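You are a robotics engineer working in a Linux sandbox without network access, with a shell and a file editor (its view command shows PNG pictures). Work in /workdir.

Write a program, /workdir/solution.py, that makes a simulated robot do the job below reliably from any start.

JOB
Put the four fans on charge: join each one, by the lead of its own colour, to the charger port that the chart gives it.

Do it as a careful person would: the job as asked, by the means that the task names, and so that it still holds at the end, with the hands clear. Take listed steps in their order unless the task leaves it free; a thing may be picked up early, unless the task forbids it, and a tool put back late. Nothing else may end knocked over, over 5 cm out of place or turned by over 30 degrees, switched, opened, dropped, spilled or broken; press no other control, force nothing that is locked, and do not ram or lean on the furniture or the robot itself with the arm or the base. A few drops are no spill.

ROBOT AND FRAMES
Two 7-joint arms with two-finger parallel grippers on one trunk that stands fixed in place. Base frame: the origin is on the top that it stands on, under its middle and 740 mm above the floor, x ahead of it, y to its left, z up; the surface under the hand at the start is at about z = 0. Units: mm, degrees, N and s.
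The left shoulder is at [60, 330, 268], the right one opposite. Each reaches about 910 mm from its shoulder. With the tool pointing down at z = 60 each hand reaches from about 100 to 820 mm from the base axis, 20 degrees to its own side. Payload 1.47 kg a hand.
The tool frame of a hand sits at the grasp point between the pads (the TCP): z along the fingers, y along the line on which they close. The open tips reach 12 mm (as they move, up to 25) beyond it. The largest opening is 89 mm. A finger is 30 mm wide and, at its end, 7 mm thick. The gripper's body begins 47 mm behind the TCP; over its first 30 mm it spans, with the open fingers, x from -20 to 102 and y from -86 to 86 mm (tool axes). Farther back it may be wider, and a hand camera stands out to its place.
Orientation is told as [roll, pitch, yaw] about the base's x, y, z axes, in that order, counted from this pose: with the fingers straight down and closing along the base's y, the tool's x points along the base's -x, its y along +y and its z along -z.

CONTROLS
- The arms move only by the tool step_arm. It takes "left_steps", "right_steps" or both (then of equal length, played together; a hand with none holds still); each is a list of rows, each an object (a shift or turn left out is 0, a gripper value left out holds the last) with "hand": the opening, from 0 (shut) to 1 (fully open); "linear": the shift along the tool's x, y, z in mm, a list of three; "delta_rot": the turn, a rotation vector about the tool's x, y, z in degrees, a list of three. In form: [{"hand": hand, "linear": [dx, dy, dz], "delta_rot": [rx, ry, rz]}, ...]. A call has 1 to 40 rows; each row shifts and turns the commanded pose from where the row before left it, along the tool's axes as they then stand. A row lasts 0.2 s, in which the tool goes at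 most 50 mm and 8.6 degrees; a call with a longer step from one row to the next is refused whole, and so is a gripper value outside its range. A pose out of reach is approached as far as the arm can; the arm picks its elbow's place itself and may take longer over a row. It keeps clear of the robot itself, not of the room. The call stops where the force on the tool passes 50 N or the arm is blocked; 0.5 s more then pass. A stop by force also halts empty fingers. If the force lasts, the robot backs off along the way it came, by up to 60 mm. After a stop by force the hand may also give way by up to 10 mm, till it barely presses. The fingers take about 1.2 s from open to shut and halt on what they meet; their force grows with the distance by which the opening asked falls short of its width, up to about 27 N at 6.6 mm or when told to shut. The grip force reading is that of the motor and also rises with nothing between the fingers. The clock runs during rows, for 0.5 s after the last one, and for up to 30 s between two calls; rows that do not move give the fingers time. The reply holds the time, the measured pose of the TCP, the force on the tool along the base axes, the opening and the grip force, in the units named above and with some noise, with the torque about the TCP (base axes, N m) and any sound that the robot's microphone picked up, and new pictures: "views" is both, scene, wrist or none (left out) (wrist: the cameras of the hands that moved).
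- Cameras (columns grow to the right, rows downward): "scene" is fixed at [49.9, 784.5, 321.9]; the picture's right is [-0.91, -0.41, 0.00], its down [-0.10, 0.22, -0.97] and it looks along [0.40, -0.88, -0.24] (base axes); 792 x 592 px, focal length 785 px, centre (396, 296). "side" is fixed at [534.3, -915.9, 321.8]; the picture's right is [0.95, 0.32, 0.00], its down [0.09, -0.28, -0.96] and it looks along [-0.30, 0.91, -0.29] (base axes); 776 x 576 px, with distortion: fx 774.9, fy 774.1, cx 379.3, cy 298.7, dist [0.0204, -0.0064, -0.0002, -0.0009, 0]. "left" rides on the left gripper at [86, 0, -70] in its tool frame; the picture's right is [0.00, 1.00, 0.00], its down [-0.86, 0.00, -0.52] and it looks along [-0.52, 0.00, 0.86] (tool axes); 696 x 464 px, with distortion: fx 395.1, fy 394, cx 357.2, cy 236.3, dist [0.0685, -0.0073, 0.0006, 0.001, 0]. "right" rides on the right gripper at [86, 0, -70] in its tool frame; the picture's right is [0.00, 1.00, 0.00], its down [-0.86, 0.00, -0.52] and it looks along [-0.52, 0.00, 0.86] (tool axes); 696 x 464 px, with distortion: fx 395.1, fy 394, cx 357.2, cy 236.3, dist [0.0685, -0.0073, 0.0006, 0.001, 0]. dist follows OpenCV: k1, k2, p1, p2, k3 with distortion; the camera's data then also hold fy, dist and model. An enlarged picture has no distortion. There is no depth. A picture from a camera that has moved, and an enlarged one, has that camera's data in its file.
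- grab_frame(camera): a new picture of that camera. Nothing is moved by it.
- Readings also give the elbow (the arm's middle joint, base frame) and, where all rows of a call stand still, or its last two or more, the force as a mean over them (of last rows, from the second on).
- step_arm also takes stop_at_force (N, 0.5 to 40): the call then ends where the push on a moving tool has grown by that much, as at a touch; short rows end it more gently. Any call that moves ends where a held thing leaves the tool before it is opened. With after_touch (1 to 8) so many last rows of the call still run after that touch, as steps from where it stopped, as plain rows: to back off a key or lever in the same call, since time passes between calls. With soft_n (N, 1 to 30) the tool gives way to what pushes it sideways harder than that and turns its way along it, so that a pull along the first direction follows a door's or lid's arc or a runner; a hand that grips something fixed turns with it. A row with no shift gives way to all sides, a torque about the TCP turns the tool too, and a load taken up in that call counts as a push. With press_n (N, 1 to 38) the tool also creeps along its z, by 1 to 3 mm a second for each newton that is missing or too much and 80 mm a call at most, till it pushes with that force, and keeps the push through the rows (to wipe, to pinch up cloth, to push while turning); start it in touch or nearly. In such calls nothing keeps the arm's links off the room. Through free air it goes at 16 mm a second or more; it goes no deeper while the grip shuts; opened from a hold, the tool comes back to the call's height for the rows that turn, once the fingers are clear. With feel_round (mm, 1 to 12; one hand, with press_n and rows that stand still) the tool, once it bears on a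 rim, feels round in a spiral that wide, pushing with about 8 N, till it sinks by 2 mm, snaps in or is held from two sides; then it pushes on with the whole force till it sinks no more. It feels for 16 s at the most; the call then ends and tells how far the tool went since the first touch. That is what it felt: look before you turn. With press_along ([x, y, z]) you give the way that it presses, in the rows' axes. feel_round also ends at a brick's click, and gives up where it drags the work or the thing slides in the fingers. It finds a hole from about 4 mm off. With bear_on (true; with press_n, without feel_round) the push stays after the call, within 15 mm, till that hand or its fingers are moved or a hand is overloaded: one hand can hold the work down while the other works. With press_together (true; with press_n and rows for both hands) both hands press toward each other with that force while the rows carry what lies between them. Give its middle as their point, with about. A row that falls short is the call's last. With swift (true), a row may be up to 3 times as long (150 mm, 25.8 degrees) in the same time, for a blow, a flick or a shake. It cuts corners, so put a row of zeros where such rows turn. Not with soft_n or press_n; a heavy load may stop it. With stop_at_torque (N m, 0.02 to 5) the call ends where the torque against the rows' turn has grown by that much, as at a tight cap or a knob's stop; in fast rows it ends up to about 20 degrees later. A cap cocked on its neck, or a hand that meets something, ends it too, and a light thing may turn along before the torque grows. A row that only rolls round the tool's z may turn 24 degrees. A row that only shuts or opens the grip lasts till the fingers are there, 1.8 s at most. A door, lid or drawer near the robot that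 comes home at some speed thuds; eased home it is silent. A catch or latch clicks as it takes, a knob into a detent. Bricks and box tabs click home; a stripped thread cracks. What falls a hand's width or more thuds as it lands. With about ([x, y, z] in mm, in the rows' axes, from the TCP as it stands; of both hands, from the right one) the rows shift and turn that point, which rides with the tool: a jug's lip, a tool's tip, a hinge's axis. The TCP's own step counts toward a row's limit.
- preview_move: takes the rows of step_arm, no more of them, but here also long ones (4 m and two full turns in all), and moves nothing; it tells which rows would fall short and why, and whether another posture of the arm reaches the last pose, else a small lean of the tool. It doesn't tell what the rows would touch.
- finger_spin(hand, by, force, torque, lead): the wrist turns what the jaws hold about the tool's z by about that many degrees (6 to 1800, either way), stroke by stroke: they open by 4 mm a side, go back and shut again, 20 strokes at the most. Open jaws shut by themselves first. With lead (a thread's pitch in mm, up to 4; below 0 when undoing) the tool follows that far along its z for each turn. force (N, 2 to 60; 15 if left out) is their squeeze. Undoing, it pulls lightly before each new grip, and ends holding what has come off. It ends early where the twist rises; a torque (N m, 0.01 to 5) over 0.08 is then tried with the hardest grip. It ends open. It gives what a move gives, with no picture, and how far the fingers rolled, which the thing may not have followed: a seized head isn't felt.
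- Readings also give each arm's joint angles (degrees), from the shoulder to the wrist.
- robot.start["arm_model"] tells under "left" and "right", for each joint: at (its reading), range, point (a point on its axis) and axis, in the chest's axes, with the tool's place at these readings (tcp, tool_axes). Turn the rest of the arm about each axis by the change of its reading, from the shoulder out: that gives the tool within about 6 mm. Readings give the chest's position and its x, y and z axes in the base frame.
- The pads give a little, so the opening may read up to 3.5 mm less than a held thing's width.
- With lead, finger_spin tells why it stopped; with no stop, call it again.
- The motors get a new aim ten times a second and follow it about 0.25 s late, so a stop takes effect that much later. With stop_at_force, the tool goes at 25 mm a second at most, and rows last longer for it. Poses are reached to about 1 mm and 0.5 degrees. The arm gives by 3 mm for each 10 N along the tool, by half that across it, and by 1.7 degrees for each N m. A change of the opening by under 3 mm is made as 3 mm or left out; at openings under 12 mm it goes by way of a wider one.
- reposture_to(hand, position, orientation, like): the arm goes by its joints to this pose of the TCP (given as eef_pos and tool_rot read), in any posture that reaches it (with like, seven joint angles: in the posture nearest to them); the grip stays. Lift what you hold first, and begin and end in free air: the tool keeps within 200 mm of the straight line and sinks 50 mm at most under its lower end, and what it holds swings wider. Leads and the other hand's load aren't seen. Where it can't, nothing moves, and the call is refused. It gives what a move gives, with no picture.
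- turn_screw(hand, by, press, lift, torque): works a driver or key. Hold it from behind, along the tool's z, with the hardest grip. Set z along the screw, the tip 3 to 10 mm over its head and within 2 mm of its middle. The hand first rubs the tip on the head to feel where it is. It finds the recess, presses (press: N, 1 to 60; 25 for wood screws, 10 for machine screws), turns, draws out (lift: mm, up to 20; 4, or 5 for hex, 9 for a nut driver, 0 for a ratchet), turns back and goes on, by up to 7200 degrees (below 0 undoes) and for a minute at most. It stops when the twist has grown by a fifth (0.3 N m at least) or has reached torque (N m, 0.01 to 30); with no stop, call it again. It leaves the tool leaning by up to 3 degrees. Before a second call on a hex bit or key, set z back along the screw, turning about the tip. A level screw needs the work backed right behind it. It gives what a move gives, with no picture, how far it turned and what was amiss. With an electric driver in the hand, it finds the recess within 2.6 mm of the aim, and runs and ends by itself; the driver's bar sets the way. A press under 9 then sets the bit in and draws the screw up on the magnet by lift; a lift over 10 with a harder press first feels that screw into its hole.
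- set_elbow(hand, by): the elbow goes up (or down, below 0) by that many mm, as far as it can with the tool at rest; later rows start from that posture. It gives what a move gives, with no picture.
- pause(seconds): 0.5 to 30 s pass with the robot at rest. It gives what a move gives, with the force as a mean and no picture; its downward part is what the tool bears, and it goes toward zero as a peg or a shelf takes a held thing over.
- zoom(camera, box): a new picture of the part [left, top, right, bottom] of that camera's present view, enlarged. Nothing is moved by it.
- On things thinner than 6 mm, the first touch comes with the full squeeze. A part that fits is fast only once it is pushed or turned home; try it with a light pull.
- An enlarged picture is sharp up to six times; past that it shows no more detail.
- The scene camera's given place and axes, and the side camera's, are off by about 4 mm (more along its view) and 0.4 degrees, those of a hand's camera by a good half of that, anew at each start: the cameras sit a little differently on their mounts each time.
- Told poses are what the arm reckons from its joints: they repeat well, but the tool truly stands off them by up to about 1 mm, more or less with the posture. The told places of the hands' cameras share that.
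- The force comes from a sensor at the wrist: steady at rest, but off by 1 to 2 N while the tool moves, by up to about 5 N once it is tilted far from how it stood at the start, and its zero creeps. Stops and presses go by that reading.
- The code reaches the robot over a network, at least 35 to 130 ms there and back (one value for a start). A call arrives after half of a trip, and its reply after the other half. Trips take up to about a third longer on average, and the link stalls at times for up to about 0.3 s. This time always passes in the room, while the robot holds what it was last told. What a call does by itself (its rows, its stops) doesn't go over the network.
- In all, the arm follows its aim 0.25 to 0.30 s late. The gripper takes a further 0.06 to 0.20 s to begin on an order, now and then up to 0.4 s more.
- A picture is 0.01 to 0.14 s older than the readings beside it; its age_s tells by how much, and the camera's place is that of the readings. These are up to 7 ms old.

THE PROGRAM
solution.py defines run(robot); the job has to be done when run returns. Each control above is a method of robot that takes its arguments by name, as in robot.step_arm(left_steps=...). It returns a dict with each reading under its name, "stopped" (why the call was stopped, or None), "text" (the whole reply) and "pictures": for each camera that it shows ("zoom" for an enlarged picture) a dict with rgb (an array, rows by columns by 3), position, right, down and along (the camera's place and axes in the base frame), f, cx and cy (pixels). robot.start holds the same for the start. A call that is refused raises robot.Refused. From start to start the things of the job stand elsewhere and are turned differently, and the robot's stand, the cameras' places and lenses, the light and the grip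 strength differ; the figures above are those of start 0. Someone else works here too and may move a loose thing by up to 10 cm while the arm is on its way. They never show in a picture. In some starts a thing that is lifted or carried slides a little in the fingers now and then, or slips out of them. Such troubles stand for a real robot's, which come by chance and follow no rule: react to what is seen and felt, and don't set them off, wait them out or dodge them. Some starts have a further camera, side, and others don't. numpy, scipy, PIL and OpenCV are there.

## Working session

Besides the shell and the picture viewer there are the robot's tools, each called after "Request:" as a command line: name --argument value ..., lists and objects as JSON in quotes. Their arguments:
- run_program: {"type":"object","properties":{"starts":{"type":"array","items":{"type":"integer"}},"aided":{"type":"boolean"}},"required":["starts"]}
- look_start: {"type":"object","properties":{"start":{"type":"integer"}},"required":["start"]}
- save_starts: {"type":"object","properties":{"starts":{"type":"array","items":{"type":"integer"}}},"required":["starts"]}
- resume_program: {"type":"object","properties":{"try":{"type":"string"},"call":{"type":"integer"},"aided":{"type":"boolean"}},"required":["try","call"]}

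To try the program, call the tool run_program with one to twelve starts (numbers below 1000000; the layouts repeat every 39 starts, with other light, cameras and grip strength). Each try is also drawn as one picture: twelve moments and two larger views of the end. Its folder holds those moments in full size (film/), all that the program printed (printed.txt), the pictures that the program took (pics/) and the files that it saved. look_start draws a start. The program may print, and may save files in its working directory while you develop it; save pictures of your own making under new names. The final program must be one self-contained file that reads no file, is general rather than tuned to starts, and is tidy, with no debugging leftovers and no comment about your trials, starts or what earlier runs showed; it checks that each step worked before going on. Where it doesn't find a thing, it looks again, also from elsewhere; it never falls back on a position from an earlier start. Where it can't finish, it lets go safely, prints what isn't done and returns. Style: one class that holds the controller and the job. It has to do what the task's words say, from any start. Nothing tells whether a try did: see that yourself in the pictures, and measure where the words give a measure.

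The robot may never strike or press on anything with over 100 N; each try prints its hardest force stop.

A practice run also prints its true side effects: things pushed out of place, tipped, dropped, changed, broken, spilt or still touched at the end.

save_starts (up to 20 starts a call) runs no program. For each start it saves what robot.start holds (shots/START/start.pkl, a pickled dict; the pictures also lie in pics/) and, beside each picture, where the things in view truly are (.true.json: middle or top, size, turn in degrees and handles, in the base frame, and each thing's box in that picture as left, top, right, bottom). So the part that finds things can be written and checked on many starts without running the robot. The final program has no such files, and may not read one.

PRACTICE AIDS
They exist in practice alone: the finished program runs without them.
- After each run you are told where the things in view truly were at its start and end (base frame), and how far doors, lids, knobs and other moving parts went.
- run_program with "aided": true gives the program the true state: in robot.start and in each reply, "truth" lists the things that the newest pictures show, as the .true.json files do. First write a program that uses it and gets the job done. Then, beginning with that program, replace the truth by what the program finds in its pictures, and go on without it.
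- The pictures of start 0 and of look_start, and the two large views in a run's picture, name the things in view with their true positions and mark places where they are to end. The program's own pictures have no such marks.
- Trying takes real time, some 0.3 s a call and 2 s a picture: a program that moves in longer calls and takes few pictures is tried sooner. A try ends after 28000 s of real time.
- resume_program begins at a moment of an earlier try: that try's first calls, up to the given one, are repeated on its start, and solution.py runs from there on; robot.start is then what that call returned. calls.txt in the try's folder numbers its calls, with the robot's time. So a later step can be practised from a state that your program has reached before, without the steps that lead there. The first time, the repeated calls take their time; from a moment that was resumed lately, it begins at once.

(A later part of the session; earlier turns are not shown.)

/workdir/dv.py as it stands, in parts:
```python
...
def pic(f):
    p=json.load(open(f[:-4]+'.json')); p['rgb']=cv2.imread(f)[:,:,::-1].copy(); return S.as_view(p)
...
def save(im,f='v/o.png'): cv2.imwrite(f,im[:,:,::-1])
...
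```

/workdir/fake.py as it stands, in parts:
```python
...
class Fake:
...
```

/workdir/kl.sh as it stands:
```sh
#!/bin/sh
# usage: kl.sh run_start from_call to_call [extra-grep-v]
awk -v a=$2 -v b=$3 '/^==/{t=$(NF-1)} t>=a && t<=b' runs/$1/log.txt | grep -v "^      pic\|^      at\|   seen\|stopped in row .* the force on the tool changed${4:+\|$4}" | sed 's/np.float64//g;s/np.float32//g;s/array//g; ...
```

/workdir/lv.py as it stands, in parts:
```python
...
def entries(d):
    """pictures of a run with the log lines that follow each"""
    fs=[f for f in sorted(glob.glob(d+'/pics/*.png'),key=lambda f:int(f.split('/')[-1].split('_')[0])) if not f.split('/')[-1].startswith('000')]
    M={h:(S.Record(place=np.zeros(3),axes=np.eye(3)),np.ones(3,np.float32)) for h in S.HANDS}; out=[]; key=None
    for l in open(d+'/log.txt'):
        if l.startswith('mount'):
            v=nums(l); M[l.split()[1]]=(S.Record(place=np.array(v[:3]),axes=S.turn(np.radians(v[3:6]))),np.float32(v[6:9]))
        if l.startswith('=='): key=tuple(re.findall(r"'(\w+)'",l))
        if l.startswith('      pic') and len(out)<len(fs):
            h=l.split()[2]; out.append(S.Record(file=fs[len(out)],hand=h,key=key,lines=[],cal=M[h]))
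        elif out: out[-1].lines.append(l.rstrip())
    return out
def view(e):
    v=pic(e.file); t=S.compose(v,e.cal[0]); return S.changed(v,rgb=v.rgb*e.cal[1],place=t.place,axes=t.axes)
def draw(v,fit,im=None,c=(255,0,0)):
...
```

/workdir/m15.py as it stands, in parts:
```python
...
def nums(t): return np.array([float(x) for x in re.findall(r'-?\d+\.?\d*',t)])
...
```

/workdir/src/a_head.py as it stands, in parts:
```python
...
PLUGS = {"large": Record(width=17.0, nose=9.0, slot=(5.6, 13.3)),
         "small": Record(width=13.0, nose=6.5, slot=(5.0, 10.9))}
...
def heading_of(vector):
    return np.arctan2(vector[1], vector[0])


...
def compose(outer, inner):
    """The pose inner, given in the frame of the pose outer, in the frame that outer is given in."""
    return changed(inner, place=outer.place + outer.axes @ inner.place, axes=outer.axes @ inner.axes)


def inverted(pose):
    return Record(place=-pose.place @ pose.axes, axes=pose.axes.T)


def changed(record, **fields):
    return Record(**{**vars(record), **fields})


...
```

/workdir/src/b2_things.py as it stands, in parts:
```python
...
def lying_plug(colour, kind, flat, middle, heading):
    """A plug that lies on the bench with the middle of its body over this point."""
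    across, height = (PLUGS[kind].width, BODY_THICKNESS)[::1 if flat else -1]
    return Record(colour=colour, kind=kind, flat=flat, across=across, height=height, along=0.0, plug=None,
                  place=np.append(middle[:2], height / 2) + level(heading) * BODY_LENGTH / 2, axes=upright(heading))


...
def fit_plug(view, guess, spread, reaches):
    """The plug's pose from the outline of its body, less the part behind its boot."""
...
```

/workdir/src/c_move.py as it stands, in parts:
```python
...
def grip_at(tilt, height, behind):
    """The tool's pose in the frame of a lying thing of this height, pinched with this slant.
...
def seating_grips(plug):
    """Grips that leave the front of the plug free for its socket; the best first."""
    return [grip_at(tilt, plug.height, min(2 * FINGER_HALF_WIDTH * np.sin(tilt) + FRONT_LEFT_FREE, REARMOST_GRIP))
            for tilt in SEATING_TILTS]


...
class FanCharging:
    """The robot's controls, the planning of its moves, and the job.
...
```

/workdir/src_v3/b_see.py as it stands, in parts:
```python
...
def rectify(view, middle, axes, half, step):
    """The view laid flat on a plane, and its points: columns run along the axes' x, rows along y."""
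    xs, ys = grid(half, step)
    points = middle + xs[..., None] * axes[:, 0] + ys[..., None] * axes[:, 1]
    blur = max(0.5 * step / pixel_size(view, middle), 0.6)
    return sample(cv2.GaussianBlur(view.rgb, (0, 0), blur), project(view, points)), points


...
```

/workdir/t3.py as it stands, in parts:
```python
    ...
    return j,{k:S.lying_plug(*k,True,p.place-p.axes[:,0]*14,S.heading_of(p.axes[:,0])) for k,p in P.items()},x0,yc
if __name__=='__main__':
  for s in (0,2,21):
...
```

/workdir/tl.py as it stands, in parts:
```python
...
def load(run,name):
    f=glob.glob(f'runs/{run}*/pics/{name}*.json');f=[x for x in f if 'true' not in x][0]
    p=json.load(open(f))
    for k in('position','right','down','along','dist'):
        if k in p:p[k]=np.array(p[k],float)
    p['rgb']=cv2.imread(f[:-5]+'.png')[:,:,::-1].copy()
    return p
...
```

```bash
cd /workdir && ./kl.sh 017_start6 269 271 | head -100; python p7.py 017 | tail -70
```

```text
== ('yellow', 'large') 179 269.9 32.88
 plan right 45.0 2.55 [ 153. -84. -88. 112. -50. 122. -129.] [124. -31. -40. 157. -71. 72. -52.]
 lying True 0.91
 close large True [ 283.82 -157.13 4.57] -136.11 -0.14 0.91
 touch [ 0.49 0.29 -1.13] [-1.1 0. 0.3]
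 shut [ 0.39 -0.01 0.27] [-0.9 -0.1 -0.6] 17.2
 tight [ 0.01 -0.48 -0. ] 0.69 (([-14.72, -0.22, 3.23]), 77)
 slot (([271.18, -40.17, 30. ]), (-0.1), (0.71), (1.0)) False
 slot (([272.36, -40.26, 30. ]), (-0.2), (0.68), (1.0)) False
 socket [270.42 -40.19 30.77] False
 tight [0.37 0.5 0.01] 0.58 (([-15.1 , 0.32, 2.89]), 13)
 push [0. 0.67] [-0.09 -0.02 15.07]
 feed 2.0 [-0.29 0.08 13.17] [ 0.2 0. -0.2] 
 feed 2.0 [-0.19 -0.12 11.07] [ 0. 0. -0.3] 
 feed 1.0 [-0.19 0.08 10.27] [-0.1 0.2 -0.3] 
 feed 1.0 [-0.29 0.08 9.07] [0.1 0.3 0. ] 
 feed 1.0 [-0.29 -0.02 8.27] [ 0.2 0.4 -0.5] 
 feed 1.0 [-0.59 -0.12 7.17] [-0.8 0. 0.2] 
 feed 1.0 [-0.59 -0.12 7.17] [-0.8 0.1 0.3] 
 feed 1.0 [-0.69 0.28 6.27] [-0.1 0.1 2. ] 
 feed 1.0 [-0.89 0.08 5.27] [-0.1 -0.2 3.7] 
 feed 1.0 [-0.89 0.08 5.17] [-0.3 -0.3 4.1] 
 feed 1.0 [-0.99 0.28 4.87] [-1. -2.7 10.7] 
 feed 2.0 [-1.09 0.08 4.77] [-1.5 -1.8 13.1] 
 feed 2.0 [-1.09 0.38 4.47] [-1.1 -3.7 19.5] 
 feed 2.0 [-1.29 0.48 4.17] [-0.6 -4. 25.4] 
 feed -4.0 [-0.99 0.08 4.57] [ 2. 1.5 11.1] 
 feed -3.33 [-0.99 -0.12 4.97] [0.9 2.8 2.7] 
 feed -2.0 [-0.79 -0.52 6.07] [-0.5 2.8 0.5] 
 feed -2.0 [-0.79 -0.52 7.27] [0.1 0.1 0. ] 
 feed -2.0 [-1.09 -1.22 9.77] [-0.3 -0.1 -0.4] 
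 feed -2.0 [-1.39 -1.22 11.87] [-0.1 0.1 -0.3] 
 pushed [0. 0.67] False -2.73 1.23 25.4 -4.83 [-1.39 -1.22 11.87] -0.3
 push [0. 1.87] [-1.59 -0.02 10.67]
 feed 1.0 [-1.69 0.18 9.47] [-0.2 -0.2 0.3] 
 feed 1.0 [-1.79 0.08 8.47] [-0.3 0. -0.1] 
 feed 1.0 [-1.69 0.08 7.67] [-0.6 -0.3 0.1] 
 feed 1.0 [-1.29 0.08 6.57] [0.8 0.1 0.9] 
 feed 1.0 [-1.39 0.08 6.07] [ 0. -0.2 2.1] 
 feed 1.0 [-1.49 0.18 5.57] [-0.3 -0.6 3.5] 
 feed 1.0 [-1.39 0.38 4.87] [-0.4 -0.9 5. ] 
 feed 1.0 [-1.49 0.28 4.77] [ 0.4 -0.2 6.6] 
 feed 1.0 [-1.49 0.48 4.67] [-0.5 -2.5 10.3] 
 feed 2.0 [-1.69 0.48 4.47] [-0.5 -3.3 16.7] 
 feed 2.0 [-1.59 0.78 4.37] [ 0.6 -3.3 21.9] 
 feed -4.0 [-1.19 0.48 4.67] [0.6 0.2 9.9] 
 feed -2.97 [-1.49 -0.32 5.17] [0.6 2.7 1.6] 
 feed -2.0 [-1.59 -0.82 6.67] [1.2 1.2 1. ] 
 feed -2.0 [-1.59 -1.22 8.37] [-0.5 -0.1 0. ] 
 feed -2.0 [-1.49 -1.02 10.47] [-0.3 -0.1 0.1] 
 pushed [0. 1.87] False -2.88 1.35 21.9 -4.63 [-1.49 -1.02 10.47] 0.1
 push [ 0. -0.53] [ 0.41 -0.12 11.37]
 feed 1.0 [ 0.31 0.28 10.57] [ 0.1 0.3 -0.3] 
 feed 1.0 [ 0.31 -0.12 9.37] [ 0. 0.3 -0.4] 
 feed 1.0 [0.31 0.08 8.17] [ 0.1 0.1 -0.2] 
 feed 1.0 [0.41 0.08 7.17] [ 0. 0.3 -0.2] 
 feed 1.0 [-0.49 0.38 6.77] [-2.7 -0.1 2.2] 
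 feed 1.0 [-0.39 0.28 6.07] [-3. 0. 2.4] 
 feed 1.0 [-0.59 0.48 5.27] [-1.2 -0.3 3.3] 
 feed 1.0 [-0.59 0.58 4.77] [-1.3 -0.8 5.2] 
 feed 1.0 [-0.89 0.68 4.57] [-0.5 -0.8 8.8] 
 feed 2.0 [-0.99 0.68 4.47] [-0.5 -1.7 12.1] 
 feed 2.0 [-1.19 0.88 4.27] [-1.2 -3.8 18.8] 
 feed 2.0 [-1.39 0.98 4.07] [-0.5 -4.2 24.7] 
 feed -4.0 [-1.09 0.48 4.37] [ 0.8 1.3 11.2] 
 feed -3.36 [-0.69 -0.02 5.07] [-0.2 2.7 2.8] 
 feed -2.0 [-0.69 -0.32 5.87] [1.5 2.5 1.2] 
 feed -2.0 [-0.69 -0.62 7.37] [ 0.1 0. -0.4] 
 feed -2.0 [-0.79 -0.72 9.47] [ 0.3 0. -0.1] 
 feed -2.0 [-0.59 -0.62 11.57] [ 0.1 0. -0.2] 
 pushed [ 0. -0.53] False -2.19 2.14 24.7 -4.93 [-0.59 -0.62 11.57] -0.2
 sweep 44.85 30.0 30.0 True -0.93 [21.21 21.28 -0.83] [-0.4 0. 0.7]
 sweep 134.85 30.0 30.0 True -0.73 [-21.69 21.28 -1.43] [-0.1 0.1 0.8]
 slot (([271.39, -40.29, 30. ]), (-0.1), (0.78), (1.0)) False
 slot (([271.64, -40. , 30. ]), (-0.2), (0.66), (1.0)) False
 socket [271.21 -40.14 30.18] False
 tight [ 0.04 -0.04 0.01] 0.52 (([-14.85, 0.02, 3.62]), 13)
 push [0. 0.67] [-0.7 -0.12 14.72]
 feed 2.0 [-1.7 0.58 12.72] [ 0.2 -0.3 0.3] 
 feed 2.0 [-1.6 0.28 10.72] [ 0. -0.1 0.2] 
 feed 1.0 [-0.7 -0.12 9.62] [0. 0.1 0.3] 
 feed 1.0 [-0.7 -0.32 8.82] [0.1 0. 0. ] 
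 feed 1.0 [-1.4 -0.02 7.82] [-0.1 0.1 0.5] 
 feed 1.0 [-1.4 -0.22 7.02] [0. 0.1 1.7] 
 feed 1.0 [-1.4 -0.12 6.52] [0.3 0. 2.8] 
 feed 1.0 [-1.4 0.28 5.52] [ 0.2 -0.1 3.5] 
 feed 1.0 [-1.4 0.38 5.32] [-0.1 -1.1 6.8] 
 feed 1.0 [-1.4 0.38 5.32] [-0.2 -1.2 6.9] 
 feed 1.0 [-1.5 0.48 5.22] [-0.6 -2.5 10.8] 
 feed 2.0 [-1.6 0.48 5.02] [-1.3 -2.3 15.9] 
 feed 2.0 [-1.8 0.48 4.62] [-0.4 -2.6 21.5] 
 feed -4.0 [-1.6 0.18 4.92] [0.4 0.8 9.5] 
 feed -2.85 [-1.5 -0.22 5.52] [0.3 2.3 2.9] 
 feed -2.0 [-1.3 -0.52 6.62] [1.7 1.9 1.3] 
 feed -2.0 [-1.6 -0.72 8.62] [0. 0. 0.1] 
 feed -2.0 [-1.5 -0.62 10.72] [-0.1 0.2 -0.1] 
 pushed [0. 0.67] False -2.11 1.57 21.5 -4.38 [-1.5 -0.62 10.72] -0.1
 push [0. 1.87] [-2.5 -0.32 10.42]
 feed 1.0 [-2. -0.22 9.62] [ 0. -0.1 -0.1] 
 feed 1.0 [-2.2 -0.22 8.72] [ 0. 0. -0.1] 
27.0 37 pick [0, 0, 17, 0, 0, 0, 0, 0, 0, 0, 0, -6, 0, 0, 1, 0, 0, 0, 0, 0, 0, 0, 0, 0, 0, 0, 0, 0, 0, 0, 0, 0, 18, 18, 10, 0, 0] sock [1, 0, 17, 1, 3, 4, 1, 1, 0, 0, 1, 7, 1, 3, 1, 1, 1, 1, 2, 1, 1, 1, 1, 1, 1, 1, 0, 1, 1, 0, 1, 1, 17, 20, 9, 1, 0]
32.0 46 pick [0, -4, -3, 0, 0, 0, 0, 0, 0, 0, 12, 12, 12, 12, -1, 0, 0, 0, 0, 0, 0, 0, 0, 0, 0, 0, 0, 14, 14, 14, 14, 0, 0, 0, 6, 6, 6, 6, 0, 0, 1, 0, 0, 0, 0, 0] sock [1, 8, 5, 1, 0, 1, 0, 7, 6, 8, 12, 15, 15, 16, 1, 1, 0, 3, 5, 1, 1, 4, 2, 0, 1, 0, 1, 14, 16, 17, 17, 1, 0, 0, 6, 9, 9, 13, 3, 1, 3, 1, 1, 1, 4, 1]
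38.0 19 pick [0, 0, 0, 0, 5, 0, 0, 0, -1, 0, 0, 0, 0, -1, 0, 0, 0, 0, 0] sock [1, 1, 2, 1, 4, 1, 5, 1, 1, 0, 0, 0, 1, 1, 1, 3, 3, 2, 1]
45.0 11 pick [0, 22, 22, 22, 22, 0, 13, 13, 13, 13, 0] sock [4, 21, 21, 21, 22, 0, 13, 13, 15, 12, 5]
[[27.  17.  17.   0.  22.9  2.4]
 [38.   0.   2.   1.  18.4  2.7]
 [32.   0.   0.   0.  22.9  2.5]
 [32.   0.   7.   0.  21.3  3. ]
 [32.   0.   6.   0.  24.3  4.7]
 [32.   0.   8.   0.  22.1  4.6]
 [32.  12.  12.   0.  23.3  2.9]
 [32.  12.  15.   0.  22.5  3.1]
 [32.  12.  15.   0.  24.6  4.4]
 [32.  12.  16.   0.  21.5  3.1]
 [32.   0.   4.   1.  20.5  1.8]
 [27.   0.   2.   0.  23.1  4.6]
 [45.  22.  21.   0.  21.1  3.4]
 [45.  22.  21.   0.  21.2  3. ]
 [45.  22.  21.   0.  21.   3.6]
 [45.  22.  22.   0.  22.4  3.5]
 [32.   0.   1.   0.  10.8  1.7]
 [32.  14.  14.   0.  21.8  2.2]
 [32.  14.  16.   0.  24.9  3.2]
 [32.  14.  17.   0.  23.4  3.9]
 [32.  14.  17.   0.  22.8  3. ]
 [32.   0.   0.   0.  21.3  2.6]
 [32.   6.   6.   0.  22.   2.1]
 [32.   6.   9.   0.  21.5  3.2]
 [32.   6.   9.   0.  24.8  2.8]
 [32.   6.  13.   0.  21.3  2.9]
 [38.   0.   1.   0.  22.4  2.3]
 [38.   0.   3.   0.  25.9  2.8]
 [38.   0.   3.   1.  26.1  3.3]
 [45.  13.  13.   0.  25.4  4. ]
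 [45.  13.  13.   0.  21.5  2.6]
 [45.  13.  15.   0.  21.9  3.4]
 [45.  13.  12.   0.  22.5  4.2]
 [27.  18.  17.   0.  22.4  2.6]
 [27.  18.  20.   0.  23.   2.9]
 [27.  10.   9.   0.  22.7  3.1]]
```

View /workdir/v/o.png

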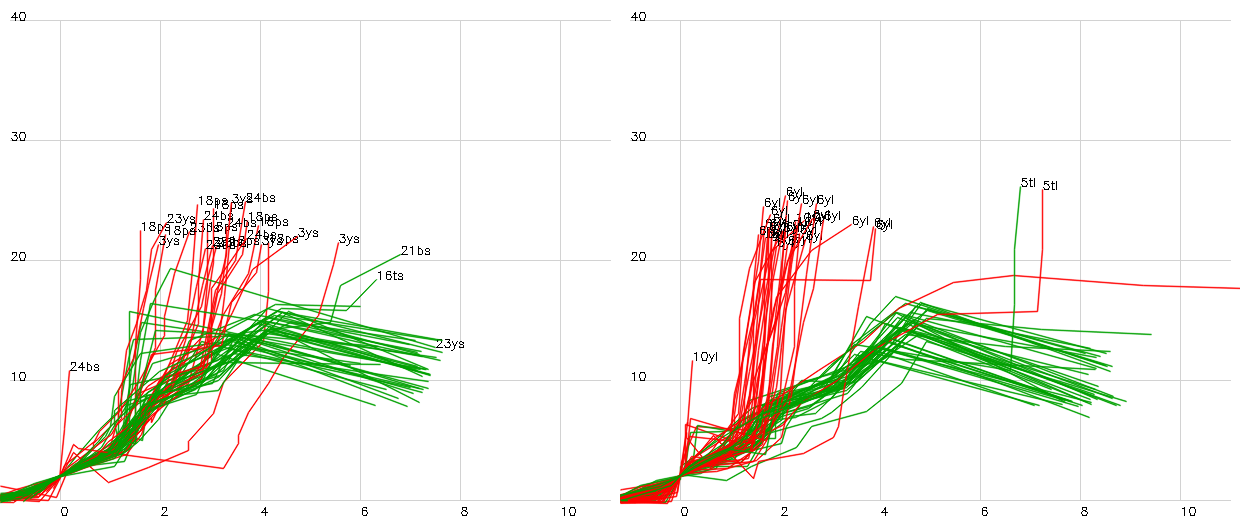

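```bash
cd /workdir && ./kl.sh 017_start18 28 850 "feed\|   push \|slot" | head -90
```

```text
== ('pink', 'small') 20 28.9 14.29
 plan left 32.0 1.25 [ 52. 26. -55. 132. -9. 82. 149.] [ 43. 20. -34. 102. 14. 94. 3.]
 lying True 1.0
 close small True [270.26 450.73 4.57] 153.31 -0.14 1.0
 touch [-0. 0.07 -0.81] [-0.3 -0.7 0.9]
 shut [-0. -0.03 0.99] [-0.1 -0.3 0.3] 13.2
 tight [ 0.09 -0.19 -0.01] 0.73 (([-16.23, 0.77, -0.56]), 90)
 socket [433.82 206.65 42.31] False
 tight [ 0.77 -1.3 0.01] 0.64 (([-16.85, 1.46, -0.42]), 0)
 pushed [0. 0.] False -1.26 0.08 8.5 -1.34 [-0.96 0.21 9.16] 0.1
 pushed [0. 1.2] False -1.27 1.39 22.9 -5.24 [0.24 0.51 9.26] 0.0
 sweep -135.41 18.0 30.0 False 1.0 [-21.86 -20.89 0.96] [-0.1 0. -0.5]
 sweep 134.59 20.0 30.0 False 1.0 [-20.56 22.51 1.16] [-0.1 -0.1 -0.3]
 socket [432.13 206.73 42.33] False
 tight [-1.36 -0.29 -0.03] 0.65 (([-16.68, 1.99, -0.99]), 7)
 pushed [0. 0.] False -0.93 0.15 7.5 -1.08 [0.19 0.08 8.72] -0.1
 pushed [0. 1.2] False -0.09 1.56 21.3 -3.48 [1.39 0.48 7.72] -0.2
 sweep 89.34 30.0 30.0 True -0.08 [ 0.09 30.88 -0.48] [-0.1 -0.4 0. ]
 sweep 179.34 14.0 30.0 True 0.02 [-30.21 0.28 0.52] [-0.3 -0.2 -0.3]
 socket [432.46 206.84 42.45] False
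 tight [ 0.17 0.04 -0.02] 0.7 (([-16.24, 2.32, -0.23]), 6)
 pushed [0. 0.] False -0.91 0.39 8.2 -1.36 [-1.18 -0.18 8.44] 0.1
 pushed [0. 1.2] False -0.6 1.76 24.3 -3.66 [2.02 0.12 8.74] -0.2
 sweep 134.39 20.0 30.0 True -0.16 [-21.68 21.72 -0.26] [-0.2 -0.5 0.1]
 sweep -135.61 20.0 30.0 True -0.16 [-21.68 -20.98 0.44] [-0.3 -0.3 -0.2]
 socket [431.87 206.71 42.02] False
 tight [-0.18 0.18 -0.03] 0.67 (([-15.98, 1.79, -0.63]), 8)
 pushed [0. 0.] False -0.34 0.1 7.8 -0.44 [-0.22 -0.11 8.76] 0.3
 pushed [0. 1.2] False -0.84 0.84 9.1 -2.14 [1.18 0.29 7.66] -0.3
 pushed [ 0. -1.2] False -0.78 0.08 7.5 -0.84 [-1.62 0.19 8.96] 0.0
 pushed [0. 2.4] False -0.44 1.36 22.1 -2.54 [2.28 0.79 8.76] 0.0
 pushed [ 0. -2.4] False -0.89 0.16 7.4 -1.04 [-2.32 -0.11 9.26] -0.2
 pushed [1.1 0.6] False -0.82 0.13 7.3 -0.94 [0.18 1.39 8.16] -0.3
 pushed [-1.1 -0.6] False -1.09 0.15 7.8 -1.24 [-0.82 -1.31 8.46] 0.0
 pushed [ 1.1 -0.6] False -0.92 0.12 7.2 -1.04 [-1.32 1.19 8.46] 0.0
 pushed [-1.1 0.6] False -0.62 0.36 7.5 -1.04 [ 1.08 -0.61 8.66] 0.2
 pushed [0. 3.6] False -0.72 1.52 22.5 -2.34 [ 2.78 -0.51 8.66] 0.3
 pushed [ 0. -3.6] False -1.22 0.13 7.6 -1.34 [-2.62 0.19 8.16] -0.2
SETBACK ('pink', 'small') it did not find its way in
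 spots [1.28]
 lay [266.84 454.79 4.5 ] 160.0 [296.52 442.12 96.4 ]
 laid [0.88 0.08 0.1 ] [ 0.3 -0.5 0.4]
== ('pink', 'small') 357 524.9 36.89
 plan left 32.0 1.34 [ 59. 10. -50. 146. -31. 76. 155.] [ 43. 20. -34. 102. 14. 94. 3.]
 lying True 1.0
 close small True [271.83 457.44 4.61] 129.19 -0.27 1.0
 touch [-0.16 0.11 -0.83] [ 0.1 -0.8 1.1]
 shut [-0.06 -0.09 0.77] [ 0. -0.5 0.7] 12.9
 tight [-0.92 -0.51 -0. ] 0.68 (([-16.18, 1.11, 3.23]), 78)
 socket [432.26 206.86 42.34] False
 tight [ 1.12 -0.94 0.01] 0.72 (([-17.2 , 1.41, 3.72]), 12)
 pushed [0. 0.] False -1.89 1.39 23.3 -5.63 [0.6 0.39 8.47] -0.2
 sweep -135.67 20.0 30.0 False 1.0 [-22.2 -20.91 0.37] [ 0.1 -0.5 0.4]
 sweep 134.33 22.0 30.0 False 1.0 [-21.3 21.49 1.47] [-0.2 -0.2 0. ]
 socket [435.04 206.65 42.13] False
 tight [-0.66 -0.21 -0.02] 0.81 (([-16.92, 1.87, 3.17]), 15)
 pushed [0. 0.] False -1.42 1.69 22.5 -4.37 [-1.72 0.82 7.93] 0.4
 sweep 89.28 30.0 30.0 False 1.0 [ 0.28 30.62 1.53] [ 0.1 -0.9 0.6]
 sweep 179.28 10.0 30.0 True 0.03 [-29.62 1.12 0.33] [0.1 0. 0.2]
 socket [432.23 206.72 42.34] False
 tight [ 0.01 0.02 -0.02] 0.82 (([-16.9 , 1.33, 3.33]), 15)
 pushed [0. 0.] False -1.75 0.95 8.1 -2.78 [ 0.36 -0.73 8.92] 0.2
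 pushed [0. 1.2] False -1.83 1.63 24.6 -4.58 [0.76 0.47 8.22] 0.1
 sweep 134.47 20.0 30.0 True -0.68 [-21.34 21.47 -0.08] [ 0.2 -0.3 0.2]
 sweep -135.53 20.0 30.0 False 1.0 [-21.34 -20.83 0.82] [ 0.1 -0.1 0. ]
 socket [432.33 206.78 42.43] False
 tight [-0.31 -0.42 -0.03] 0.79 (([-16.59, 1.86, 2.58]), 16)
 pushed [0. 0.] False -0.49 3.02 21.5 -4.65 [0.6 0.88 7.95] -0.2
SETBACK ('pink', 'small') something lay on its socket
 spots [1.37]
 lay [269.28 459. 4.5 ] 140.0 [292.58 437.11 96.6 ]
 laid [ 0.02 0.29 -0.4 ] [ 0.1 -0.2 0.2]
== ('pink', 'small') 562 845.9 61.58
 plan left 32.0 3.19 [ 73. -14. -51. 164. -60. 80. 162.] [ 43. 20. -34. 102. 14. 94. 3.]
 lying True 0.8
 close small True [283.36 452.81 4.51] 91.72 -0.04 0.8
 touch [ 0.76 -0.09 3.99] [-0.4 -0.2 1.9]
 awkward something lay in the fingers' way
 plan left 60.0 0.42 [ 3. -22. -50. 156. 8. 58. -134.] False
 lying True 0.79
 close small False [281.98 448.98 6.5 ] 91.27 0.0 0.95
 plan left 60.0 0.41 [ 9. -24. -55. 156. 4. 58. -131.] False
 lying True 0.77
 close small False [281.86 449. 6.5 ] 91.3 0.0 0.96
 touch [0.91 0.45 7.95] [-0.2 0.5 1. ]
 plan left 60.0 0.6 [ 35. -85. -82. 156. -51. 82. -79.] False
 lying True 0.77
 close small False [282.05 449.44 6.5 ] 91.2 0.0 0.95
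 plan left 60.0 0.59 [ 35. -82. -81. 156. -49. 80. -81.] False
 lying True 0.77
```

```bash
cd /workdir && ./kl.sh 017_start3 350 640 "feed\|   push \|slot" | head -50;  ./kl.sh 017_start24 387 640 "feed\|   push \|slot" | head -36
```

```text
== ('yellow', 'small') 236 351.0 39.08
 plan right 32.0 1.46 [ 48. 47. -49. 100. 19. 107. 158.] [ 46. 35. -20. 77. 25. 99. 23.]
 lying True 1.0
 close small True [ 358.15 -288.6 4.5 ] -172.08 0.02 1.0
 touch [ 0.61 0.47 -0.86] [0.8 0.8 0.7]
 shut [0.21 0.37 0.44] [0.6 0.4 0.5] 12.9
 tight [ 0.19 0.32 -0.01] 0.7 (([-16.24, -0.03, 0.21]), 90)
 socket [433.53 -3.49 42.16] False
 tight [ 0.93 -1.53 0. ] 0.64 (([-16.81, 0.72, 0.8 ]), 0)
 pushed [0. 0.] False -1.28 0.1 8.7 -1.38 [-0.84 -0.49 8.02] -0.2
 pushed [0. 1.2] False -1.55 0.22 7.2 -1.78 [ 0.86 -0.09 8.42] -0.1
 pushed [ 0. -1.2] False -1.84 0.23 7.2 -2.08 [-0.94 0.41 8.82] 0.1
 pushed [0. 2.4] False -1.32 1.16 21.3 -3.28 [ 1.16 -1.09 7.92] -0.2
 pushed [ 0. -2.4] False -1.78 0.2 7.6 -1.98 [-3.04 -0.09 7.82] 0.2
 pushed [1.1 0.6] False -1.54 0.65 8.7 -2.28 [-0.34 1.61 8.82] 0.0
 pushed [-1.1 -0.6] False -2.05 0.24 8.8 -2.28 [-0.84 -1.99 7.82] 0.1
 pushed [ 1.1 -0.6] False -2.02 0.1 8.6 -2.18 [-0.54 0.21 8.42] 0.1
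 pushed [-1.1 0.6] False -1.18 0.92 8.8 -2.18 [-0.04 -0.29 9.42] 0.3
 pushed [0. 3.6] False -0.74 0.87 9.5 -1.78 [ 1.46 -0.59 7.72] 0.3
 pushed [ 0. -3.6] False -2.38 0.1 8.1 -2.48 [-3.14 0.11 8.32] -0.2
SETBACK ('yellow', 'small') it did not find its way in
 spots [1.55]
 lay [ 386. -300. 4.5] 180.0 [ 420.03 -300.5 96.6 ]
 laid [ 0.07 -0.3 -0.2 ] [0.3 0.6 0.1]
== ('yellow', 'small') 430 629.0 60.44
 plan right 32.0 1.34 [ 57. 38. -40. 108. -6. 92. 148.] [ 44. 35. -18. 77. 24. 99. 23.]
 lying True 1.0
 close small True [ 386.92 -308.76 4.56] -131.78 -0.16 1.0
 touch [ 0.87 0.05 -1.22] [0.1 0.7 0.8]
 shut [ 0.37 -0.25 0.08] [0.1 0.7 0.1] 13.3
 tight [ 0.48 0.17 -0.01] 0.7 (([-16.23, -0.2 , 1.26]), 84)
 socket [432.15 -3.42 42.14] False
 tight [ 0.44 -0.79 -0. ] 0.69 (([-17.25, 0.62, 1.72]), 6)
 pushed [0. 0.] False -1.26 1.51 22.0 -6.0 [ 0.47 -0.07 9.1 ] -0.2
 sweep -134.72 26.0 30.0 False 1.0 [-20.93 -20.67 0.2 ] [-0.3 0.5 -0.5]
 sweep 135.28 30.0 30.0 True 2.0 [-21.83 20.73 2.3 ] [-0.3 0.3 -0.3]
 socket [431.91 -3.65 41.93] False
 tight [-0.51 -0.09 -0.02] 0.69 (([-17. , 0.44, 1.17]), 9)
 pushed [0. 0.] False 1.58 0.49 8.4 0.92 [-0.02 -1.22 9.62] 0.0
 pushed [0. 1.2] False 1.69 3.74 21.5 -3.88 [ 0.68 -0.42 9.22] -0.3
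 sweep 90.39 30.0 30.0 False 1.0 [0.28 2.38 1.52] [0.2 0.6 2.1]
 sweep -179.61 16.0 30.0 True 2.92 [-29.92 0.98 2.52] [-0.1 0.5 -0.8]
 socket [431.77 -3.51 41.98] False
 tight [-0.38 -0.15 -0.02] 0.68 (([-16.86, 0.08, 1.17]), 9)
 pushed [0. 0.] False 2.01 0.7 7.5 0.86 [ 0.08 -0.57 10.56] 0.2
 pushed [0. 1.2] False 1.56 0.8 8.7 0.76 [ 1.88 -1.17 10.06] 0.1
 pushed [ 0. -1.2] False -1.21 -0.17 8.5 -1.04 [-1.22 -0.47 9.36] 0.0
 pushed [0. 2.4] False -0.8 1.69 24.8 -4.24 [ 2.28 -0.37 8.36] -0.4
 sweep 135.14 30.0 30.0 True -0.64 [-21.42 21.03 0.06] [ 0.1 0.7 -0.8]
 sweep -134.86 26.0 30.0 False 1.0 [-20.52 -21.47 1.76] [ 0.2 0.6 -0.9]
== ('blue', 'small') 263 387.6 37.07
 plan right 32.0 1.29 [ 34. 40. -60. 123. 1. 86. 140.] [ 45. 20. -42. 104. 13. 94. -3.]
 lying True 1.0
 close small True [ 249.46 -523.68 4.52] -176.62 -0.04 1.0
 touch [-0.34 0.05 -0.81] [0.2 0.5 0.9]
 shut [-0.34 0.15 0.19] [0.1 0.3 0.7] 13.3
 tight [ 0.19 -0.04 -0.01] 0.72 (([-16.45, 0.31, -0.17]), 90)
 socket [ 432.82 -258.05 42.25] False
 tight [0.55 0.57 0.01] 0.57 (([-15.96, -0.43, -0.03]), 1)
 pushed [ 0. -1.4] False -0.45 0.94 8.7 -1.45 [-1.96 0.17 8.45] -0.2
 pushed [ 0. -0.2] False -0.71 0.25 8.6 -1.15 [-0.56 -0.53 7.85] -0.3
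 pushed [ 0. -2.6] False -1.25 0.04 8.2 -1.35 [-2.96 -0.53 8.65] 0.0
 pushed [0. 1.] False -0.95 0.2 8.6 -1.15 [0.34 0.57 9.25] 0.0
 pushed [ 0. -3.8] False -1.08 0.46 8.8 -1.55 [-4.16 0.07 9.25] -0.1
 pushed [ 1.1 -0.8] False -1.17 0.17 8.2 -1.35 [-0.06 1.37 8.25] 0.1
 pushed [-1.1 -2. ] False -1.15 0.11 10.8 -1.35 [-3.26 -1.93 8.35] 0.1
 pushed [ 1.1 -2. ] False -1.2 0.25 8.5 -1.45 [-2.26 0.37 9.15] -0.1
 pushed [-1.1 -0.8] False -1.25 0.9 8.0 -2.25 [-0.46 -1.43 7.55] 0.1
 pushed [0. 2.2] False -0.82 0.37 8.5 -1.25 [ 2.04 -0.23 8.95] 0.0
 pushed [ 0. -5.] False -1.32 0.06 10.0 -1.45 [-5.76 -0.93 8.35] -0.1
SETBACK ('blue', 'small') it did not find its way in
 spots [1.37]
 lay [ 236. -540. 4.5] 180.0 [ 268.99 -539.34 96.6 ]
 laid [-0.39 0.14 -0.2 ] [0. 0.5 0.3]
== ('blue', 'small') 437 629.9 55.64
 plan right 32.0 1.28 [ 48. 38. -68. 134. -6. 74. 135.] [ 45. 20. -42. 104. 13. 94. -3.]
 lying True 1.0
 close small True [ 237.03 -542.51 4.59] -160.7 -0.21 1.0
 touch [-0.04 -0.14 -0.88] [-0.1 0.6 1.4]
 shut [-0.04 -0.14 1.02] [-0.1 0.6 0.9] 12.9
 tight [ 0.38 0. -0.02] 0.77 (([-16.61, 0.41, 3.28]), 76)
 socket [ 431.93 -258.11 42.29] False
 tight [ 0.83 0.38 -0.01] 0.7 (([-16.97, -0.69, 3.42]), 14)
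 pushed [ 0. -1.4] False -2.07 0.22 9.0 -2.35 [-1.18 0.21 8.35] -0.3
 pushed [ 0. -0.2] False -1.42 1.82 21.8 -5.15 [-0.38 -0.09 7.65] 0.0
 sweep -134.7 26.0 30.0 False 1.0 [-20.48 -21.19 1.25] [0.2 0.6 0.1]
```

```bash
cd /workdir && cat > m26.py <<'E'
# in-hand pictures: free-yaw fits
from lv import *
import sys
def tights(d):
    grip=None
    for e in entries(d):
        for l in e.lines:
            l=l.replace('np.float64','').replace('np.float32','')
            if l.startswith('   tight'): yield e,nums(l),grip,flat
            if l.startswith('   plan'): grip=nums(l)[0]
            if l.startswith('   close'): flat='True' in l
def lens(s):
    j=S.FanCharging(Fake(s)); return j.lens
if __name__=='__main__':
    ims=[]
    for a in sys.argv[2:]:
        s,key,first,n=a.split(':'); L=lens(int(s)); k=0
        for e,v,grip,flat in tights(f'runs/{sys.argv[1]}_start{s}'):
            if e.key[0][0]+e.key[1][0]!=key: continue
            k+=1
            if not int(first)<k<=int(first)+int(n): continue
            raw=pic(e.file); V=view(e); tool=S.compose(raw,S.inverted(L[e.hand]))
            p=S.lying_plug(*e.key,flat,np.zeros(3),0); g=[g for g in S.seating_grips(p) if abs(np.degrees(g.tilt)-grip)<.5][0]
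            guess=S.compose(tool,S.changed(p,**vars(S.inverted(g)))); guess=S.changed(p,place=guess.place,axes=guess.axes)
            f0=S.fit_plug(V,guess,[5,2,.05,.002,.002,.005],[6,3,1.5,.8,.6]); f1=S.fit_plug(V,f0,[5,2,.05,.002,.002,.05],[1.5,.8,.6])
            r0=S.compose(S.inverted(guess),f0); r1=S.compose(S.inverted(guess),f1)
            im=draw(V,f0); im=draw(V,f1,im,(0,255,0)); im=cv2.resize(im,(464,310),interpolation=cv2.INTER_AREA)
            cv2.putText(im,f'{s}{key} y{r0.place[1]:.2f} s{f0.support:.2f} | y{r1.place[1]:.2f} yaw{np.degrees(S.heading_of(r1.axes[:,0])):.1f} s{f1.support:.2f}',(4,14),0,.45,(255,0,0)); ims.append(im)
    C=3; ims+=[ims[0]*0]*(-len(ims)%C); save(np.vstack([np.hstack(ims[i:i+C]) for i in range(0,len(ims),C)]))
E
python m26.py 017 18:ps:0:3 3:ys:0:3 24:bs:0:3
```

```text
(no output)
```

View /workdir/v/o.png

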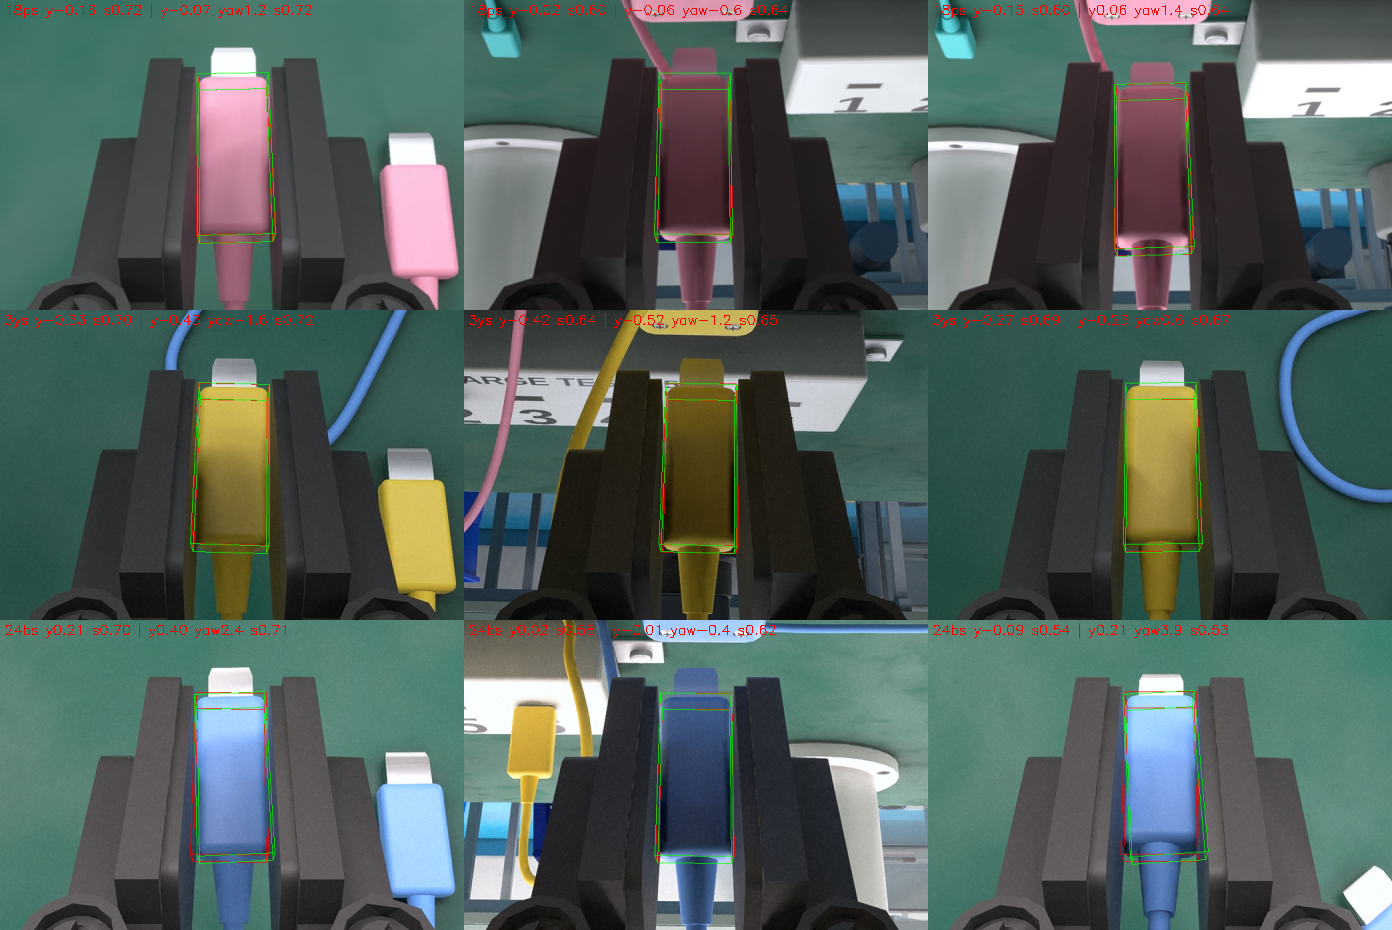

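```bash
cd /workdir && cat > m27.py <<'E'
# collect in-hand pictures (tool frame) with truth -> tights.pkl
from lv import *
import sys,pickle
def collect(run):
  for d in sorted(glob.glob(f'runs/{run}_*')):
    s=int(d.split('start')[1]); L=S.FanCharging(Fake(s)).lens; grip=None; k=0
    for e in entries(d):
        for l in e.lines:
            l=l.replace('np.float64','').replace('np.float32','')
            if l.startswith('   tight') and 'None' not in l:
                v=nums(l); p=S.lying_plug(*e.key,flat,np.zeros(3),0)
                t=np.radians(grip); back=2*15*np.sin(t)+1.8 if run=='016' else min(2*15*np.sin(t)+3.5,23)
                g=S.grip_at(t,p.height,back); k+=1
                yield S.Record(run=run,s=s,key=e.key,file=e.file,cal=e.cal,lens=S.changed(S.compose(L[e.hand],e.cal[0]),rgb=None),held=S.changed(p,**vars(S.inverted(g))),k=k,grip=grip,
                    pitch=(90-v[-1] if k==1 else v[-1]),centre=np.array(v[4:7]),prop=prop)
            if l.startswith('   plan'): grip=nums(l)[0]
            if l.startswith('   close'): flat='True' in l; k=0; prop=nums(l)[4]
def tview(r):
    v=pic(r.file); return S.changed(v,rgb=v.rgb*r.cal[1],place=r.lens.place,axes=r.lens.axes)
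if __name__=='__main__':
    R=[r for run in sys.argv[1:] for r in collect(run)]; pickle.dump(R,open('tights.pkl','wb')); print(len(R))
E
python m27.py 016 017; cat > m28.py <<'E'
from m27 import *
R=pickle.load(open('tights.pkl','rb'))
ims=[]
sel=[r for r in R if r.k<=2][int(sys.argv[1])::int(sys.argv[2])][:60]
for r in sel:
    V=tview(r); h=r.held
    flat,_=S.rectify(V,h.place+h.axes@[-12,0,4.5],h.axes,(30,10),0.15)
    im=np.ascontiguousarray(np.clip(flat*255,0,255).astype(np.uint8).transpose(1,0,2)[::-1]); cv2.putText(im,f'{r.pitch:.0f} g{r.grip:.0f}',(2,12),0,.45,(255,0,0)); ims.append(im)
C=12; ims=ims[:36]; ims+=[ims[0]*0]*(-len(ims)%C); save(np.vstack([np.hstack(ims[i:i+C]) for i in range(0,len(ims),C)]))
E
python m28.py 0 9
```

```text
362
```

View /workdir/v/o.png

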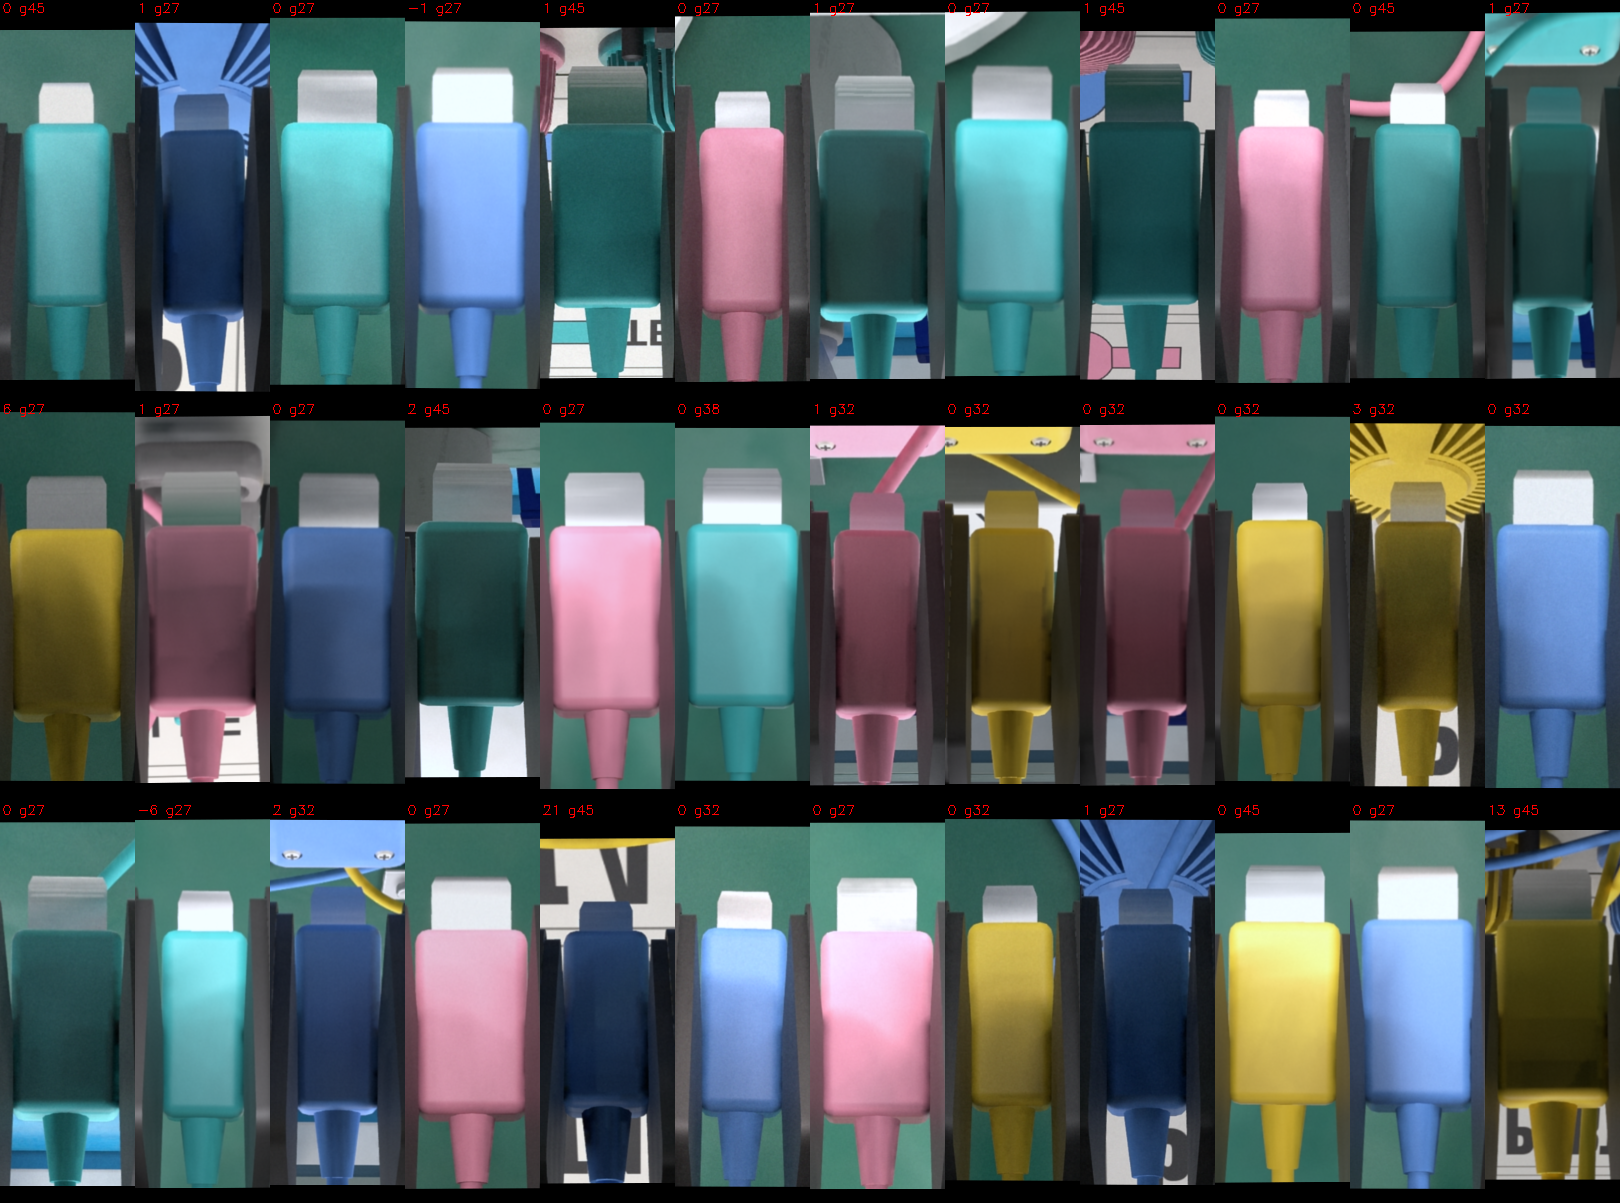

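```bash
cd /workdir && cat > m29.py <<'E'
from m27 import *
from scipy.ndimage import gaussian_filter1d
R=pickle.load(open('tights.pkl','rb'))
def edges(V,h):
    step=0.1; flat,P=S.rectify(V,h.place+h.axes@[-10,0,h.height/2],h.axes,(28,7),step)
    xs=(P[0]-h.place)@h.axes[:,0]; ys=(P[:,0]-h.place)@h.axes[:,1]
    def grad(rows):
        g=gaussian_filter1d(np.sqrt(np.maximum(flat[rows],0)+1e-3),1.5,axis=1,order=1,mode='nearest'); return np.median(np.linalg.norm(g,axis=-1),0)
    g=grad(np.abs(ys)<(2.5 if h.flat else 0.8)); L=S.PLUGS[h.kind].nose
    gap=xs[None]-xs[:,None]
    sc=np.sqrt(g[:,None]*g[None])*((gap>L-4.5)&(gap<L+1)&(np.abs(xs[:,None])<4))
    i,j=np.unravel_index(sc.argmax(),sc.shape)
    def sub(g,i): return xs[i]+step*np.clip(.5*(g[i-1]-g[i+1])/min(g[i-1]-2*g[i]+g[i+1],-1e-9),-.5,.5)
    gr=grad((np.abs(ys)>3.9)&(np.abs(ys)<(5.0 if h.kind=='small' else 6.5))); k=(gr*(np.abs(xs+28-xs[i])<3)).argmax()
    return sub(g,i),sub(g,j),sub(gr,k),g[i],g[j]
if __name__=='__main__':
    out=[]
    for r in R:
        r.e=edges(tview(r),r.held)
    pickle.dump(R,open('tights.pkl','wb'))
E
python m29.py; cat > m30.py <<'E'
from m27 import *
R=pickle.load(open('tights.pkl','rb'))
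im=np.full((840,1400,3),255,np.uint8)
col={27:(255,0,0),32:(0,160,0),38:(0,0,255),45:(0,0,0)}
for r in R:
    if not r.held.flat: continue
    ox=700*(r.key[1]=='large'); oy=420*(r.k>1); L=S.PLUGS[r.key[1]].nose
    cv2.circle(im,(int(ox+200+r.pitch*20+np.random.uniform(-5,5)),int(oy+80-(r.e[1]-r.e[0]-L)*80)),3,col[round(r.grip)],-1)
for ox in (0,700):
    for oy in (0,420):
        for d in range(-4,1): cv2.line(im,(ox+20,oy+80-d*80),(ox+680,oy+80-d*80),(200,200,200)); cv2.putText(im,str(d),(ox+2,oy+80-d*80),0,.4,(0,0,0))
        for p in range(-5,25,5): cv2.putText(im,str(p),(ox+200+p*20,oy+415),0,.4,(0,0,0))
save(im)
E
python m30.py
```

```text
(no output)
```

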